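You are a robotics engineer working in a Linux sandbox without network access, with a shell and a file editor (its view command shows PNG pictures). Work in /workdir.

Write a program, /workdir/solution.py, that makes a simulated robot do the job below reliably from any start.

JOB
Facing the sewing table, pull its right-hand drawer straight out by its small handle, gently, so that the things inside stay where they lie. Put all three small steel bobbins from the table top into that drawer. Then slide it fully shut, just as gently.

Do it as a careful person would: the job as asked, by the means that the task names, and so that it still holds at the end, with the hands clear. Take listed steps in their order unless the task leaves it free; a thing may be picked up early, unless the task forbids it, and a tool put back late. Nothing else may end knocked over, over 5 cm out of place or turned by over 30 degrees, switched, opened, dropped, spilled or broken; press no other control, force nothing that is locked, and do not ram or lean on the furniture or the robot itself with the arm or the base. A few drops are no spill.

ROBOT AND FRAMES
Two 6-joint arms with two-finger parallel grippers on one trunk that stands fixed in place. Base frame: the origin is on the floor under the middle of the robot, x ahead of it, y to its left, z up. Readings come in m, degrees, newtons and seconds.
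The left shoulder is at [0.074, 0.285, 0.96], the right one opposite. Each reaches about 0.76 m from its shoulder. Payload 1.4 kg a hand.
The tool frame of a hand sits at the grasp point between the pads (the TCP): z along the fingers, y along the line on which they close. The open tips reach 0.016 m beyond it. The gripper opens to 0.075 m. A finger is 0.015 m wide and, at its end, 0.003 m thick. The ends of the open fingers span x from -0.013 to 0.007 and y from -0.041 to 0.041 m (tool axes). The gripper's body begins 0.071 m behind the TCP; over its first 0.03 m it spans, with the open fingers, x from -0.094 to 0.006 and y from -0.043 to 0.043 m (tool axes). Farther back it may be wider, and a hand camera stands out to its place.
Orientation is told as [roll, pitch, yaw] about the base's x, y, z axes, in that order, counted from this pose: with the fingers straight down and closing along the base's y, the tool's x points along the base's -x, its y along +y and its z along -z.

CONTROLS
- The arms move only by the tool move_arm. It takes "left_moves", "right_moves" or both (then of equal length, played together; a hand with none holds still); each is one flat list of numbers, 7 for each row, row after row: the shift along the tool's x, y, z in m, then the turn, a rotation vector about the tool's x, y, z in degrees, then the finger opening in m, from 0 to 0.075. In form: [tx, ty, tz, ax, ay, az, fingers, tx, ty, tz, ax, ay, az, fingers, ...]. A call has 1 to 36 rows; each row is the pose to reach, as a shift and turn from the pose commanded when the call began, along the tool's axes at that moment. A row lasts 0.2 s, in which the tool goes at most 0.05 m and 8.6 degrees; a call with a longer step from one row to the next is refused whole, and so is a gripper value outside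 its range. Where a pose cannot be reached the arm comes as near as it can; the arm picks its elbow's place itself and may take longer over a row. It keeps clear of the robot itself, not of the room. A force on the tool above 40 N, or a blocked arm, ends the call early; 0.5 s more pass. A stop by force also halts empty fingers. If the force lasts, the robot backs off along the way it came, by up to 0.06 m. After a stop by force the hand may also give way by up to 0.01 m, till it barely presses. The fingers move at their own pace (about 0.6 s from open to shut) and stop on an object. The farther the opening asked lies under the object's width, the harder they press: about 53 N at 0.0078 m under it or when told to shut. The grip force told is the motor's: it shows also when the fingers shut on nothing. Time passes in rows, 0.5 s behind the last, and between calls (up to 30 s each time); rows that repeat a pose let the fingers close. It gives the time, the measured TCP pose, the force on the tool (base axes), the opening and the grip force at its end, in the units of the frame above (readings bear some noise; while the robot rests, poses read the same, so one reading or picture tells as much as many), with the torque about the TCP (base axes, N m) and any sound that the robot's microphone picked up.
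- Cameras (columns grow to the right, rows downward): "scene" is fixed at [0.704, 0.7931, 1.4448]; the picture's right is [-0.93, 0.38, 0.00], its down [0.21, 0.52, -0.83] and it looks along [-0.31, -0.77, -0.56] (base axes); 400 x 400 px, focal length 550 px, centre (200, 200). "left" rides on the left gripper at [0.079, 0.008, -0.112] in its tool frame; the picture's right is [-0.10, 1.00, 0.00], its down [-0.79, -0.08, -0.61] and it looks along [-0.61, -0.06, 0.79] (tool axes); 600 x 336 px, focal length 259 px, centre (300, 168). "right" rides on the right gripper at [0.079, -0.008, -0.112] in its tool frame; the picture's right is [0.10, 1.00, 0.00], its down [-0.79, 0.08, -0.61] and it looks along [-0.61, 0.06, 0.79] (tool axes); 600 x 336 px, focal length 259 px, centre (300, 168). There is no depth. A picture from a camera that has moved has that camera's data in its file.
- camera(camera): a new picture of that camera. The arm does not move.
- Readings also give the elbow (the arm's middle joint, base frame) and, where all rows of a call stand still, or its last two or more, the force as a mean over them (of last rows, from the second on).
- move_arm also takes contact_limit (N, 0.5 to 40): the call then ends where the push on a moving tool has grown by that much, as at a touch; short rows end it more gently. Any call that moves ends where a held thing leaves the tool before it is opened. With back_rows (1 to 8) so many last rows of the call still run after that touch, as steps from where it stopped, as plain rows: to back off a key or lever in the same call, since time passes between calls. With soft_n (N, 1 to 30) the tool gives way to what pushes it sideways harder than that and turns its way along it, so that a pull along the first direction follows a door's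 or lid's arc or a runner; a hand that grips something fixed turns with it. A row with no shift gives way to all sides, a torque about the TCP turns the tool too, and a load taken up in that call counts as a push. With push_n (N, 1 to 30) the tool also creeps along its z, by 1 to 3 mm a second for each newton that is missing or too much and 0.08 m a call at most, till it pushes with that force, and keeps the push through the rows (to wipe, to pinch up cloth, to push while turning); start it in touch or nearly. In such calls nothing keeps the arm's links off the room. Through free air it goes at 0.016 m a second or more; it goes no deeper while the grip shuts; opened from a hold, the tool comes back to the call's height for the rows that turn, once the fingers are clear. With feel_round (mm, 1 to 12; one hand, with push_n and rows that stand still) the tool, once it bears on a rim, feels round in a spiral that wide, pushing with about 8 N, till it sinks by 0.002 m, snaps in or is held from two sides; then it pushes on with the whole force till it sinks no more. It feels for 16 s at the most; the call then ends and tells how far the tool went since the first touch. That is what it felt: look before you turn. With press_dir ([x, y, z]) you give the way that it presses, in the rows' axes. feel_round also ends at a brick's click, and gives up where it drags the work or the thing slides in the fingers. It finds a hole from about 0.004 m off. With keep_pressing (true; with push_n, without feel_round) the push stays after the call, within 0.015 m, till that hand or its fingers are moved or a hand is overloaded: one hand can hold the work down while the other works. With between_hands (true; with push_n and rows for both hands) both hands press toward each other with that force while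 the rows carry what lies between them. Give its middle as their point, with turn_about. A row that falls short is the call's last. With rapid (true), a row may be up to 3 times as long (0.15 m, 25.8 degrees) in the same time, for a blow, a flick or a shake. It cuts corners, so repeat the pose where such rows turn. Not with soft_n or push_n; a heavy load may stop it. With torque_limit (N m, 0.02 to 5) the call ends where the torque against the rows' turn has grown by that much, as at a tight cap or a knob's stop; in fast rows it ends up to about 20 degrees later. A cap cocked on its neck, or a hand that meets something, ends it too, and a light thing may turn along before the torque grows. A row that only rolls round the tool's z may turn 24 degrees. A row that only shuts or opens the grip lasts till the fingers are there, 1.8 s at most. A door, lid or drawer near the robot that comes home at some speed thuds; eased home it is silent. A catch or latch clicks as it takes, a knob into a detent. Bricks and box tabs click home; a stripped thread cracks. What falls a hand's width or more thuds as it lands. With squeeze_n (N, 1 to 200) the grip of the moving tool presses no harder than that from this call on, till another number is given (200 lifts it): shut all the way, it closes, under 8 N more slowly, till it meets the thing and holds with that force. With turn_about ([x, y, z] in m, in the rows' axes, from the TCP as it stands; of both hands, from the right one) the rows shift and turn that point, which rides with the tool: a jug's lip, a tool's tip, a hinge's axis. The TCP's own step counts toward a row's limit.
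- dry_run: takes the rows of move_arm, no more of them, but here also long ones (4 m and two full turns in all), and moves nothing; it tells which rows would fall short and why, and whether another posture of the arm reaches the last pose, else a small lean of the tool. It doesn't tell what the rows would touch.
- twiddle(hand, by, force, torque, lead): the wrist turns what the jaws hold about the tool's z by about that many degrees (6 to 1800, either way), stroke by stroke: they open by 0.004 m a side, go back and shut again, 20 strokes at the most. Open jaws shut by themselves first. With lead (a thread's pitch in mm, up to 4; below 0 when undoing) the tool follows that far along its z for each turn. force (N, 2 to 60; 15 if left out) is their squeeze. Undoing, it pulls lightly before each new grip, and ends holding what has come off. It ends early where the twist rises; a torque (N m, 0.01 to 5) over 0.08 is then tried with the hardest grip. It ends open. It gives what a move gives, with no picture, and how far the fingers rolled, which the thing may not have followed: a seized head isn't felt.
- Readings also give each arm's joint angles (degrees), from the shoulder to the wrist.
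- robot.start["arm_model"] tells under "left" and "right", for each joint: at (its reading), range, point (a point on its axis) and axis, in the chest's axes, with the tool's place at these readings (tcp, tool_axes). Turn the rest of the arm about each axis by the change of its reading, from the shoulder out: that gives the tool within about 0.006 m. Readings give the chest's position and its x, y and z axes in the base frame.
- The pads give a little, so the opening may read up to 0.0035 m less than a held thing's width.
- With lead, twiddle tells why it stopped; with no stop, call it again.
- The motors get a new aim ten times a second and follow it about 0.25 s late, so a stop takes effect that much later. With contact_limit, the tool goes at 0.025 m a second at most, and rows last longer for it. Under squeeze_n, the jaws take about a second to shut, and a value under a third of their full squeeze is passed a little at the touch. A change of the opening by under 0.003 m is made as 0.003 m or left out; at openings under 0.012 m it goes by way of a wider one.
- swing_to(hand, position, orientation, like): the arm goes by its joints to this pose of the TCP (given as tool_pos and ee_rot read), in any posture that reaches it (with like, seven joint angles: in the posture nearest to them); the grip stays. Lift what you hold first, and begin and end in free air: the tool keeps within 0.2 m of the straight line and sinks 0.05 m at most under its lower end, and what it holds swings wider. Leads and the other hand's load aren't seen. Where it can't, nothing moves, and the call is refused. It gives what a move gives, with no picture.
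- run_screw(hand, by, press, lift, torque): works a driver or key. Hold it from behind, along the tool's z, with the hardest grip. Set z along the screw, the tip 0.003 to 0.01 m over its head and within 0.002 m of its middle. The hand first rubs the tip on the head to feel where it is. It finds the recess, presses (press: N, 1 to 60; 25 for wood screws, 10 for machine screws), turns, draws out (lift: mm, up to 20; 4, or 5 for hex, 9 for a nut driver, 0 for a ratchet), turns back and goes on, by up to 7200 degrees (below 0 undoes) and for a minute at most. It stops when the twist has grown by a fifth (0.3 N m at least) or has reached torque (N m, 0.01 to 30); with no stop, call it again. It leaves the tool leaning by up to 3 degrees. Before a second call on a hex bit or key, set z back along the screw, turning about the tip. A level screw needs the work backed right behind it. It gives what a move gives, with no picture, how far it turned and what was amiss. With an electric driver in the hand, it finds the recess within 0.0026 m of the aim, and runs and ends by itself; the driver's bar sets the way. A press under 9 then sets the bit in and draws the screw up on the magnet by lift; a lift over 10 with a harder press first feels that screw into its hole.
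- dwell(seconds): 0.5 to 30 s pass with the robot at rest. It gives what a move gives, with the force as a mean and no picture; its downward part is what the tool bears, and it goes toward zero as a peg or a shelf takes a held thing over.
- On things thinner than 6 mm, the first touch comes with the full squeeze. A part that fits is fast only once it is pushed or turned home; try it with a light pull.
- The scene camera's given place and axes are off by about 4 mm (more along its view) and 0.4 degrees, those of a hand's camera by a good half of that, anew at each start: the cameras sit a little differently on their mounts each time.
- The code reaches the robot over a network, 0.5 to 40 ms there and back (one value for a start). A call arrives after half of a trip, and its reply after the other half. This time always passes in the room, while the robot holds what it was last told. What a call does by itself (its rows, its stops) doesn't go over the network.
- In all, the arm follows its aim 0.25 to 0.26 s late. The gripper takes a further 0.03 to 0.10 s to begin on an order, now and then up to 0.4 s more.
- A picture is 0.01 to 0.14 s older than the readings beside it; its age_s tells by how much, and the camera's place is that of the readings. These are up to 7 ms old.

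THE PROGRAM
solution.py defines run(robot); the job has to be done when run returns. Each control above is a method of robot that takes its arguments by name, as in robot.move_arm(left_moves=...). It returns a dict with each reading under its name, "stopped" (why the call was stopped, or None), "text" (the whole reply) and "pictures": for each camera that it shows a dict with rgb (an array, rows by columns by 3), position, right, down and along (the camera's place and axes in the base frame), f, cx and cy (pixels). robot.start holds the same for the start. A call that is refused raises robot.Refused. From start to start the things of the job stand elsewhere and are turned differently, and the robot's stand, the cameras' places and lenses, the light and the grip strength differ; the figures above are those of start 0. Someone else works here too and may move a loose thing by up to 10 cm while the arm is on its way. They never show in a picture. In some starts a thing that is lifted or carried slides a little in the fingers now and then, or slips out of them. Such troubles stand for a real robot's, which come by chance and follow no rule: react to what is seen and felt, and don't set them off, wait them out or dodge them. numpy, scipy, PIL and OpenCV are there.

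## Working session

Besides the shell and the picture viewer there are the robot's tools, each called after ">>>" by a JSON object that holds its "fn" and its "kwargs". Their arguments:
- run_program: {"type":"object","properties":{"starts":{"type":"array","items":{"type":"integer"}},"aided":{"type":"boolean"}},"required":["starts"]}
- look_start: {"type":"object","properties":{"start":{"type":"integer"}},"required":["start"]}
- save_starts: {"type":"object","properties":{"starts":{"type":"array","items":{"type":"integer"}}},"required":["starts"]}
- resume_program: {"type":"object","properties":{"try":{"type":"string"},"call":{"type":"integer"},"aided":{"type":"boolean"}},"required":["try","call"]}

Start 0 reads:
time: 0.0
left_tool_pos: [0.2712, 0.0239, 0.921]
left_ee_rot: [0.7, 0.0, -0.2]
left_contact_force: [-0.5, 0.5, -0.5]
left_ft_torque: [0.02, 0.0, 0.01]
left_grip_width: 0.075
left_gripper_force: 0.2
left_joint angles: [47.5, 24.4, 0.0, 88.2, 67.9, 90.5, 47.3]
left_elbow: [0.1471, 0.2048, 1.2]
right_tool_pos: [0.3292, -0.2173, 0.9967]
right_ee_rot: [0.3, 0.0, -0.1]
right_contact_force: [-0.3, 0.3, 0.7]
right_ft_torque: [0.0, -0.02, 0.04]
right_grip_width: 0.075
right_gripper_force: 0.2
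right_joint angles: [14.6, 11.4, 0.0, 88.3, 80.3, 89.7, 14.8]
right_elbow: [0.1299, -0.282, 1.2189]
chest position: [-0.0001, -0.0001, 0.96]
chest axes: [[1.0, 0.0, 0.0], [0.0, 1.0, 0.0], [0.0, 0.0, 1.0]]
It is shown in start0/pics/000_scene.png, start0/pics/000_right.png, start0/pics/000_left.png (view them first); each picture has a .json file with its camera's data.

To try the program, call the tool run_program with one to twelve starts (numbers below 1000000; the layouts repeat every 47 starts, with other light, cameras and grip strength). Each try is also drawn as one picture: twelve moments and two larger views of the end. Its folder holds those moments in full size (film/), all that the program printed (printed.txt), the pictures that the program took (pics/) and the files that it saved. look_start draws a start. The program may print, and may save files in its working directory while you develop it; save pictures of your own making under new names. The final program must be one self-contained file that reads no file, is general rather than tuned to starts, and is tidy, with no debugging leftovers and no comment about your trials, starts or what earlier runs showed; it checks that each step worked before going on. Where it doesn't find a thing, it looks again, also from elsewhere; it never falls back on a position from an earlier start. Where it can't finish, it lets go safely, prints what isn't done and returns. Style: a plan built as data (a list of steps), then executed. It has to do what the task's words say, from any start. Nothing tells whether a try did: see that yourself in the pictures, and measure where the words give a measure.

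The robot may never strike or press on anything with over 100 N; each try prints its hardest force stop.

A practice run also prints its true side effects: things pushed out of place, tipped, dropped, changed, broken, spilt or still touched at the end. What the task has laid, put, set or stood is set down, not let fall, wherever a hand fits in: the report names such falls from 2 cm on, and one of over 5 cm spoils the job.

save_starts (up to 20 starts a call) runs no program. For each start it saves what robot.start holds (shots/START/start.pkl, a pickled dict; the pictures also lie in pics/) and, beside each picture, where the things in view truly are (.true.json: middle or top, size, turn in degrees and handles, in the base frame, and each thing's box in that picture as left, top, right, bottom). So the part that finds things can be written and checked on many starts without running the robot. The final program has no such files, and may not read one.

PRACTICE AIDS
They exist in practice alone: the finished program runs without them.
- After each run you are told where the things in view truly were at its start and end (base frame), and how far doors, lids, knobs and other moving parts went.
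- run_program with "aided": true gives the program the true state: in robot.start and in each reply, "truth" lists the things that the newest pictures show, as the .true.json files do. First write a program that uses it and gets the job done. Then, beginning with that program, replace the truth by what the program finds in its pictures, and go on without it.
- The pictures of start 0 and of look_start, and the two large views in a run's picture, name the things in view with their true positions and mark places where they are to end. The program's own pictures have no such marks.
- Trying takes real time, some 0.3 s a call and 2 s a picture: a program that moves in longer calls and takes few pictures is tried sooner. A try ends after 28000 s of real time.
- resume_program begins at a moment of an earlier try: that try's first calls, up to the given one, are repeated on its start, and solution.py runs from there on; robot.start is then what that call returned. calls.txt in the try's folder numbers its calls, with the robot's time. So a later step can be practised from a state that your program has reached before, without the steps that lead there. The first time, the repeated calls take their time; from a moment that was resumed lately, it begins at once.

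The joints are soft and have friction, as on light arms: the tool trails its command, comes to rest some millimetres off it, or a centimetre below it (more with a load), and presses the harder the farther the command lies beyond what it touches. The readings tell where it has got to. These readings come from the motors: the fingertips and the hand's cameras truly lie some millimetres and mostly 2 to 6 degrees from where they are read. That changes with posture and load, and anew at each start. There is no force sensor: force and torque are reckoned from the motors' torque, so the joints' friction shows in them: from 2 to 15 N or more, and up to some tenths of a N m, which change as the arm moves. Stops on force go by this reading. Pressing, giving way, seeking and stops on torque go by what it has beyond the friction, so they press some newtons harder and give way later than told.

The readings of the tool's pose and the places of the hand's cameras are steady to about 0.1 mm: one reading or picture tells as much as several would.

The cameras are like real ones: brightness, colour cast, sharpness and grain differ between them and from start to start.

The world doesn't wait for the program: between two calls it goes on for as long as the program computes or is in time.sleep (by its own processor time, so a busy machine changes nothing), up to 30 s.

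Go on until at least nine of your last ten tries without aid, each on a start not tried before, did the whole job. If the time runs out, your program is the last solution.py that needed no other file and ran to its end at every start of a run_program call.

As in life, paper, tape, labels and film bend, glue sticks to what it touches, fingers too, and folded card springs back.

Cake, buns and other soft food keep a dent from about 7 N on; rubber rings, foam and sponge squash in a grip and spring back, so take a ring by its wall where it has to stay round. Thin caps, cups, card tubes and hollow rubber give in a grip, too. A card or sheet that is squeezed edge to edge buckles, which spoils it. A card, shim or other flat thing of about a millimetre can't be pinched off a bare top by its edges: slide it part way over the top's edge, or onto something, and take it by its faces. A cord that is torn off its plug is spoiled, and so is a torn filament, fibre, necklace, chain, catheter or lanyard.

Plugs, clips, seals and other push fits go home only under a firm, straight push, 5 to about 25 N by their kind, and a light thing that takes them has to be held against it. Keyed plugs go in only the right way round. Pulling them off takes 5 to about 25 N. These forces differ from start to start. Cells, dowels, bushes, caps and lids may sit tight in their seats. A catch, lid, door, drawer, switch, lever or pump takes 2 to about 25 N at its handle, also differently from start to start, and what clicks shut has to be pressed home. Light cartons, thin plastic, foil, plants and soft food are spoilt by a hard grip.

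```bash
cd /workdir; ls -laR . | head -50; cat start0/pics/*.json; nproc; python3 -c "import cv2, scipy, numpy; print(cv2.__version__, scipy.__version__, numpy.__version__)"; pip list 2>/dev/null
```

```text
.:
total 16
drwxr-xr-x  4 agent agent 4096 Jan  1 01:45 .
drwxr-xr-x 22 root  root  4096 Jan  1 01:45 ..
drwxr-xr-x  2 agent agent 4096 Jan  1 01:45 pics
drwxr-xr-x  3 agent agent 4096 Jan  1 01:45 start0

./pics:
total 8
drwxr-xr-x 2 agent agent 4096 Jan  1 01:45 .
drwxr-xr-x 4 agent agent 4096 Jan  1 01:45 ..

./start0:
total 12
drwxr-xr-x 3 agent agent 4096 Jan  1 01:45 .
drwxr-xr-x 4 agent agent 4096 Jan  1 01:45 ..
drwxr-xr-x 2 agent agent 4096 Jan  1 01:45 pics

./start0/pics:
total 888
drwxr-xr-x 2 agent agent   4096 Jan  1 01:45 .
drwxr-xr-x 3 agent agent   4096 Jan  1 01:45 ..
-rw-r--r-- 1 agent agent    197 Jan  1  1970 000_left.json
-rw-r--r-- 1 agent agent 294619 Jan  1  1970 000_left.png
-rw-r--r-- 1 agent agent    199 Jan  1  1970 000_right.json
-rw-r--r-- 1 agent agent 322528 Jan  1  1970 000_right.png
-rw-r--r-- 1 agent agent    193 Jan  1  1970 000_scene.json
-rw-r--r-- 1 agent agent 270047 Jan  1  1970 000_scene.png
{"position": [0.1916, 0.0307, 1.0331], "right": [0.101, 0.9948, 0.0116], "down": [0.7883, -0.0872, 0.6092], "along": [0.6069, -0.0523, -0.793], "f": 259.3, "cx": 300.0, "cy": 168.0, "age_s": 0.052}{"position": [0.2495, -0.2252, 1.1087], "right": [-0.0951, 0.9955, 0.0055], "down": [0.7887, 0.0719, 0.6106], "along": [0.6074, 0.0625, -0.7919], "f": 259.3, "cx": 300.0, "cy": 168.0, "age_s": 0.037}{"position": [0.704, 0.7931, 1.4448], "right": [-0.9258, 0.378, 0.0], "down": [0.2123, 0.52, -0.8274], "along": [-0.3127, -0.766, -0.5616], "f": 549.5, "cx": 200.0, "cy": 200.0, "age_s": 0.025}2
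4.12.0 1.16.1 2.3.5
```

View /workdir/start0/pics/000_scene.png

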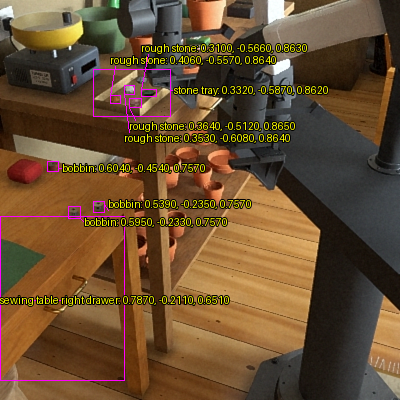

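View /workdir/start0/pics/000_right.png

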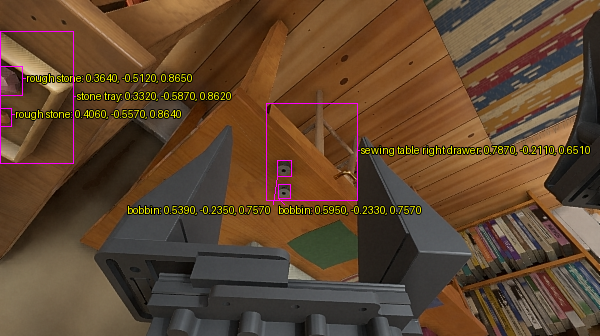

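View /workdir/start0/pics/000_left.png

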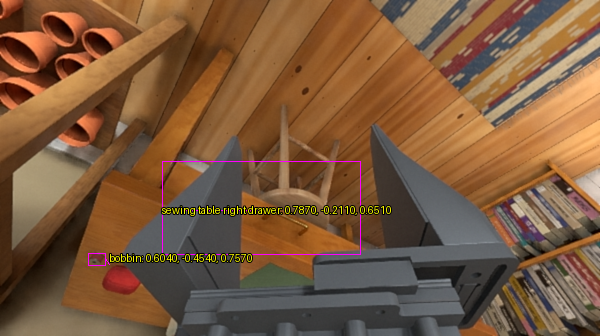

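>>> {"fn": "save_starts", "kwargs": {"starts": [0,1,2,3,4,5,6,7,8,9,10,11,12,13,14,15,16,17,18,19]}}

```text
shots/0: start.pkl, pics/000_scene.true.json, pics/000_right.true.json, pics/000_left.true.json
shots/1: start.pkl, pics/000_scene.true.json, pics/000_right.true.json, pics/000_left.true.json
shots/2: start.pkl, pics/000_scene.true.json, pics/000_right.true.json, pics/000_left.true.json
shots/3: start.pkl, pics/000_scene.true.json, pics/000_right.true.json, pics/000_left.true.json
shots/4: start.pkl, pics/000_scene.true.json, pics/000_right.true.json, pics/000_left.true.json
shots/5: start.pkl, pics/000_scene.true.json, pics/000_right.true.json, pics/000_left.true.json
shots/6: start.pkl, pics/000_scene.true.json, pics/000_right.true.json, pics/000_left.true.json
shots/7: start.pkl, pics/000_scene.true.json, pics/000_right.true.json, pics/000_left.true.json
shots/8: start.pkl, pics/000_scene.true.json, pics/000_right.true.json, pics/000_left.true.json
shots/9: start.pkl, pics/000_scene.true.json, pics/000_right.true.json, pics/000_left.true.json
shots/10: start.pkl, pics/000_scene.true.json, pics/000_right.true.json, pics/000_left.true.json
shots/11: start.pkl, pics/000_scene.true.json, pics/000_right.true.json, pics/000_left.true.json
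shots/12: start.pkl, pics/000_scene.true.json, pics/000_right.true.json, pics/000_left.true.json
shots/13: start.pkl, pics/000_scene.true.json, pics/000_right.true.json, pics/000_left.true.json
shots/14: start.pkl, pics/000_scene.true.json, pics/000_right.true.json, pics/000_left.true.json
shots/15: start.pkl, pics/000_scene.true.json, pics/000_right.true.json, pics/000_left.true.json
shots/16: start.pkl, pics/000_scene.true.json, pics/000_right.true.json, pics/000_left.true.json
shots/17: start.pkl, pics/000_scene.true.json, pics/000_right.true.json, pics/000_left.true.json
shots/18: start.pkl, pics/000_scene.true.json, pics/000_right.true.json, pics/000_left.true.json
shots/19: start.pkl, pics/000_scene.true.json, pics/000_right.true.json, pics/000_left.true.json
```

>>> {"fn": "look_start", "kwargs": {"start": 1}}

```text
time: 0.0
left_tool_pos: [0.3135, 0.1163, 0.9938]
left_ee_rot: [0.1, -0.5, -0.3]
left_contact_force: [-0.2, 0.5, 0.6]
left_ft_torque: [-0.01, 0.02, -0.05]
left_grip_width: 0.0749
left_gripper_force: 0.0
left_joint angles: [31.9, 16.9, 0.0, 81.9, 80.8, 90.3, 31.6]
left_elbow: [0.1421, 0.2491, 1.213]
right_tool_pos: [0.3536, -0.1734, 0.9476]
right_ee_rot: [0.5, -0.1, 0.1]
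right_contact_force: [0.0, -0.8, 0.3]
right_ft_torque: [0.04, 0.01, 0.03]
right_grip_width: 0.0749
right_gripper_force: 0.0
right_joint angles: [20.4, 19.5, 0.0, 89.0, 71.3, 89.6, 20.2]
right_elbow: [0.1611, -0.2619, 1.2089]
chest position: [-0.0001, 0.0001, 0.9602]
chest axes: [[1.0, 0.0, 0.0], [0.0, 1.0, 0.0], [0.0, 0.0, 1.0]]
pictures: runs/002_start1/pics/000_scene.png, runs/002_start1/pics/000_right.png, runs/002_start1/pics/000_left.png
```

```bash
cd /workdir; ls shots/0 shots/0/pics; cat shots/0/pics/000_scene.true.json; echo; python3 -c "
import pickle
d=pickle.load(open('shots/0/start.pkl','rb'))
for k,v in d.items():
    if k=='pictures':
        for c,p in v.items(): print(c,{a:(b if a!='rgb' else b.shape) for a,b in p.items()})
    else: print(k,repr(v))
"
```

```text
shots/0:
pics
start.pkl

shots/0/pics:
000_left.json
000_left.png
000_left.true.json
000_right.json
000_right.png
000_right.true.json
000_scene.json
000_scene.png
000_scene.true.json
{"time_s": 0.0, "things": [{"name": "sewing table right drawer", "centre": [0.787, -0.211, 0.651], "handles": [[0.64, -0.064, 0.67]], "moves": "slides", "axis": [-0.71, 0.71, 0.0], "now": 0.0, "shut_open": [0.0, 0.34], "box": [0, 216, 124, 380]}, {"name": "bobbin", "centre": [0.595, -0.233, 0.757], "size": [0.022, 0.022, 0.014], "yaw": -63.0, "tilt": 0, "foot_top_z": [0.75, 0.764], "box": [68, 206, 80, 218]}, {"name": "bobbin", "centre": [0.604, -0.454, 0.757], "size": [0.022, 0.022, 0.014], "yaw": -154.0, "tilt": 0, "foot_top_z": [0.75, 0.764], "box": [47, 161, 58, 171]}, {"name": "bobbin", "centre": [0.539, -0.235, 0.757], "size": [0.022, 0.022, 0.014], "yaw": -110.0, "tilt": 0, "foot_top_z": [0.75, 0.764], "box": [93, 201, 104, 212]}, {"name": "rough stone", "centre": [0.364, -0.512, 0.865], "size": [0.03, 0.03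, 0.02], "yaw": 116.0, "tilt": 0, "foot_top_z": [0.855, 0.875], "box": [129, 98, 141, 107]}, {"name": "rough stone", "centre": [0.406, -0.557, 0.864], "size": [0.039, 0.028, 0.018], "yaw": -103.0, "tilt": 0, "foot_top_z": [0.855, 0.873], "box": [110, 95, 120, 103]}, {"name": "rough stone", "centre": [0.31, -0.566, 0.863], "size": [0.04, 0.025, 0.016], "yaw": 160.0, "tilt": 0, "foot_top_z": [0.855, 0.871], "box": [141, 89, 156, 96]}, {"name": "stone tray", "centre": [0.332, -0.587, 0.862], "size": [0.24, 0.14, 0.025], "yaw": -135.0, "tilt": 0, "foot_top_z": [0.85, 0.875], "box": [93, 69, 170, 116]}, {"name": "rough stone", "centre": [0.353, -0.608, 0.864], "size": [0.028, 0.031, 0.019], "yaw": 169.0, "tilt": 0, "foot_top_z": [0.855, 0.874], "box": [124, 85, 134, 94]}]}
stopped None
text 'time: 0.0\nleft_tool_pos: [0.2712, 0.0239, 0.921]\nleft_ee_rot: [0.7, 0.0, -0.2]\nleft_contact_force: [-0.5, 0.5, -0.5]\nleft_ft_torque: [0.02, 0.0, 0.01]\nleft_grip_width: 0.075\nleft_gripper_force: 0.2\nleft_joint angles: [47.5, 24.4, 0.0, 88.2, 67.9, 90.5, 47.3]\nleft_elbow: [0.1471, 0.2048, 1.2]\nright_tool_pos: [0.3292, -0.2173, 0.9967]\nright_ee_rot: [0.3, 0.0, -0.1]\nright_contact_force: [-0.3, 0.3, 0.7]\nright_ft_torque: [0.0, -0.02, 0.04]\nright_grip_width: 0.075\nright_gripper_force: 0.2\nright_joint angles: [14.6, 11.4, 0.0, 88.3, 80.3, 89.7, 14.8]\nright_elbow: [0.1299, -0.282, 1.2189]\nchest position: [-0.0001, -0.0001, 0.96]\nchest axes: [[1.0, 0.0, 0.0], [0.0, 1.0, 0.0], [0.0, 0.0, 1.0]]'
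time 0.0
left_tool_pos [0.2712, 0.0239, 0.921]
left_ee_rot [0.7, 0.0, -0.2]
left_contact_force [-0.5, 0.5, -0.5]
left_ft_torque [0.02, 0.0, 0.01]
left_grip_width 0.075
left_gripper_force 0.2
left_joint angles [47.5, 24.4, 0.0, 88.2, 67.9, 90.5, 47.3]
left_elbow [0.1471, 0.2048, 1.2]
right_tool_pos [0.3292, -0.2173, 0.9967]
right_ee_rot [0.3, 0.0, -0.1]
right_contact_force [-0.3, 0.3, 0.7]
right_ft_torque [0.0, -0.02, 0.04]
right_grip_width 0.075
right_gripper_force 0.2
right_joint angles [14.6, 11.4, 0.0, 88.3, 80.3, 89.7, 14.8]
right_elbow [0.1299, -0.282, 1.2189]
chest position [-0.0001, -0.0001, 0.96]
chest axes [[1.0, 0.0, 0.0], [0.0, 1.0, 0.0], [0.0, 0.0, 1.0]]
scene {'position': array([0.704 , 0.7931, 1.4448]), 'right': array([-0.9258,  0.378 ,  0.    ]), 'down': array([ 0.2123,  0.52  , -0.8274]), 'along': array([-0.3127, -0.766 , -0.5616]), 'f': 549.5, 'cx': 200.0, 'cy': 200.0, 'age_s': 0.025, 'rgb': (400, 400, 3)}
right {'position': array([ 0.2495, -0.2252,  1.1087]), 'right': array([-0.0951,  0.9955,  0.0055]), 'down': array([0.7887, 0.0719, 0.6106]), 'along': array([ 0.6074,  0.0625, -0.7919]), 'f': 259.3, 'cx': 300.0, 'cy': 168.0, 'age_s': 0.037, 'rgb': (336, 600, 3)}
left {'position': array([0.1916, 0.0307, 1.0331]), 'right': array([0.101 , 0.9948, 0.0116]), 'down': array([ 0.7883, -0.0872,  0.6092]), 'along': array([ 0.6069, -0.0523, -0.793 ]), 'f': 259.3, 'cx': 300.0, 'cy': 168.0, 'age_s': 0.052, 'rgb': (336, 600, 3)}
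arm_model {'left': {'at': [47.47, 24.45, 0.0, 88.22, 67.86, 90.47, 47.26], 'range': [[-148.0, 173.0], [-88.0, 118.0], [0.0, 0.0], [2.0, 175.0], [-88.0, 88.0], [2.0, 178.0], [-118.0, 118.0]], 'point': [[0.06, 0.3, -0.0409], [0.0735, 0.2852, 0.0], [0.0735, 0.2852, 0.0], [0.1474, 0.2047, 0.2403], [0.3158, 0.0211, 0.2013], [0.3421, -0.0075, 0.1269], [0.3154, 0.0221, 0.092]], 'axis': [[0.0, 0.0, -1.0], [0.7369, 0.676, 0.0], [0.0, 0.0, 0.0], [0.7369, 0.676, 0.0], [0.7369, 0.676, 0.0], [0.676, -0.7368, -0.0093], [0.0003, -0.0123, 0.9999]], 'slides': [False, False, False, False, False, False, False], 'tcp': [0.2713, 0.0239, -0.039], 'tool_axes': [[-1.0, 0.0037, 0.0003], [0.0037, 0.9999, 0.0123], [-0.0003, 0.0123, -0.9999]]}, 'right': {'at': [14.63, 11.36, 0.0, 88.3, 80.27, 89.68, 14.77], 'range': [[-148.0, 173.0], [-88.0, 118.0], [0.0, 0.0], [2.0, 175.0], [-88.0, 88.0], [2.0, 178.0], [-118.0, 118.0]], 'point': [[0.06, -0.3, -0.0409], [0.0793, -0.2949, 0.0], [0.0793, -0.2949, 0.0], [0.1297, -0.2818, 0.2588], [0.3731, -0.2182, 0.2769], [0.4114, -0.2083, 0.2029], [0.3732, -0.218, 0.1676]], 'axis': [[0.0, 0.0, 1.0], [-0.2526, 0.9676, 0.0], [0.0, 0.0, 0.0], [-0.2526, 0.9676, 0.0], [-0.2526, 0.9676, 0.0], [-0.9676, -0.2526, -0.0011], [-0.0003, 0.0057, -1.0]], 'slides': [False, False, False, False, False, False, False], 'tcp': [0.3291, -0.2172, 0.0366], 'tool_axes': [[-1.0, 0.0025, 0.0004], [0.0025, 1.0, 0.0057], [-0.0003, 0.0057, -1.0]]}}
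```

>>> {"fn": "save_starts", "kwargs": {"starts": [20,21,22,23,24,25,26,27,28,29,30,31,32,33,34,35,36,37,38,39]}}

```text
shots/20: start.pkl, pics/000_scene.true.json, pics/000_right.true.json, pics/000_left.true.json
shots/21: start.pkl, pics/000_scene.true.json, pics/000_right.true.json, pics/000_left.true.json
shots/22: start.pkl, pics/000_scene.true.json, pics/000_right.true.json, pics/000_left.true.json
shots/23: start.pkl, pics/000_scene.true.json, pics/000_right.true.json, pics/000_left.true.json
shots/24: start.pkl, pics/000_scene.true.json, pics/000_right.true.json, pics/000_left.true.json
shots/25: start.pkl, pics/000_scene.true.json, pics/000_right.true.json, pics/000_left.true.json
shots/26: start.pkl, pics/000_scene.true.json, pics/000_right.true.json, pics/000_left.true.json
shots/27: start.pkl, pics/000_scene.true.json, pics/000_right.true.json, pics/000_left.true.json
shots/28: start.pkl, pics/000_scene.true.json, pics/000_right.true.json, pics/000_left.true.json
shots/29: start.pkl, pics/000_scene.true.json, pics/000_right.true.json, pics/000_left.true.json
shots/30: start.pkl, pics/000_scene.true.json, pics/000_right.true.json, pics/000_left.true.json
shots/31: start.pkl, pics/000_scene.true.json, pics/000_right.true.json, pics/000_left.true.json
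shots/32: start.pkl, pics/000_scene.true.json, pics/000_right.true.json, pics/000_left.true.json
shots/33: start.pkl, pics/000_scene.true.json, pics/000_right.true.json, pics/000_left.true.json
shots/34: start.pkl, pics/000_scene.true.json, pics/000_right.true.json, pics/000_left.true.json
shots/35: start.pkl, pics/000_scene.true.json, pics/000_right.true.json, pics/000_left.true.json
shots/36: start.pkl, pics/000_scene.true.json, pics/000_right.true.json, pics/000_left.true.json
shots/37: start.pkl, pics/000_scene.true.json, pics/000_right.true.json, pics/000_left.true.json
shots/38: start.pkl, pics/000_scene.true.json, pics/000_right.true.json, pics/000_left.true.json
shots/39: start.pkl, pics/000_scene.true.json, pics/000_right.true.json, pics/000_left.true.json
```

>>> {"fn": "save_starts", "kwargs": {"starts": [40,41,42,43,44,45,46]}}

```text
shots/40: start.pkl, pics/000_scene.true.json, pics/000_right.true.json, pics/000_left.true.json
shots/41: start.pkl, pics/000_scene.true.json, pics/000_right.true.json, pics/000_left.true.json
shots/42: start.pkl, pics/000_scene.true.json, pics/000_right.true.json, pics/000_left.true.json
shots/43: start.pkl, pics/000_scene.true.json, pics/000_right.true.json, pics/000_left.true.json
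shots/44: start.pkl, pics/000_scene.true.json, pics/000_right.true.json, pics/000_left.true.json
shots/45: start.pkl, pics/000_scene.true.json, pics/000_right.true.json, pics/000_left.true.json
shots/46: start.pkl, pics/000_scene.true.json, pics/000_right.true.json, pics/000_left.true.json
```

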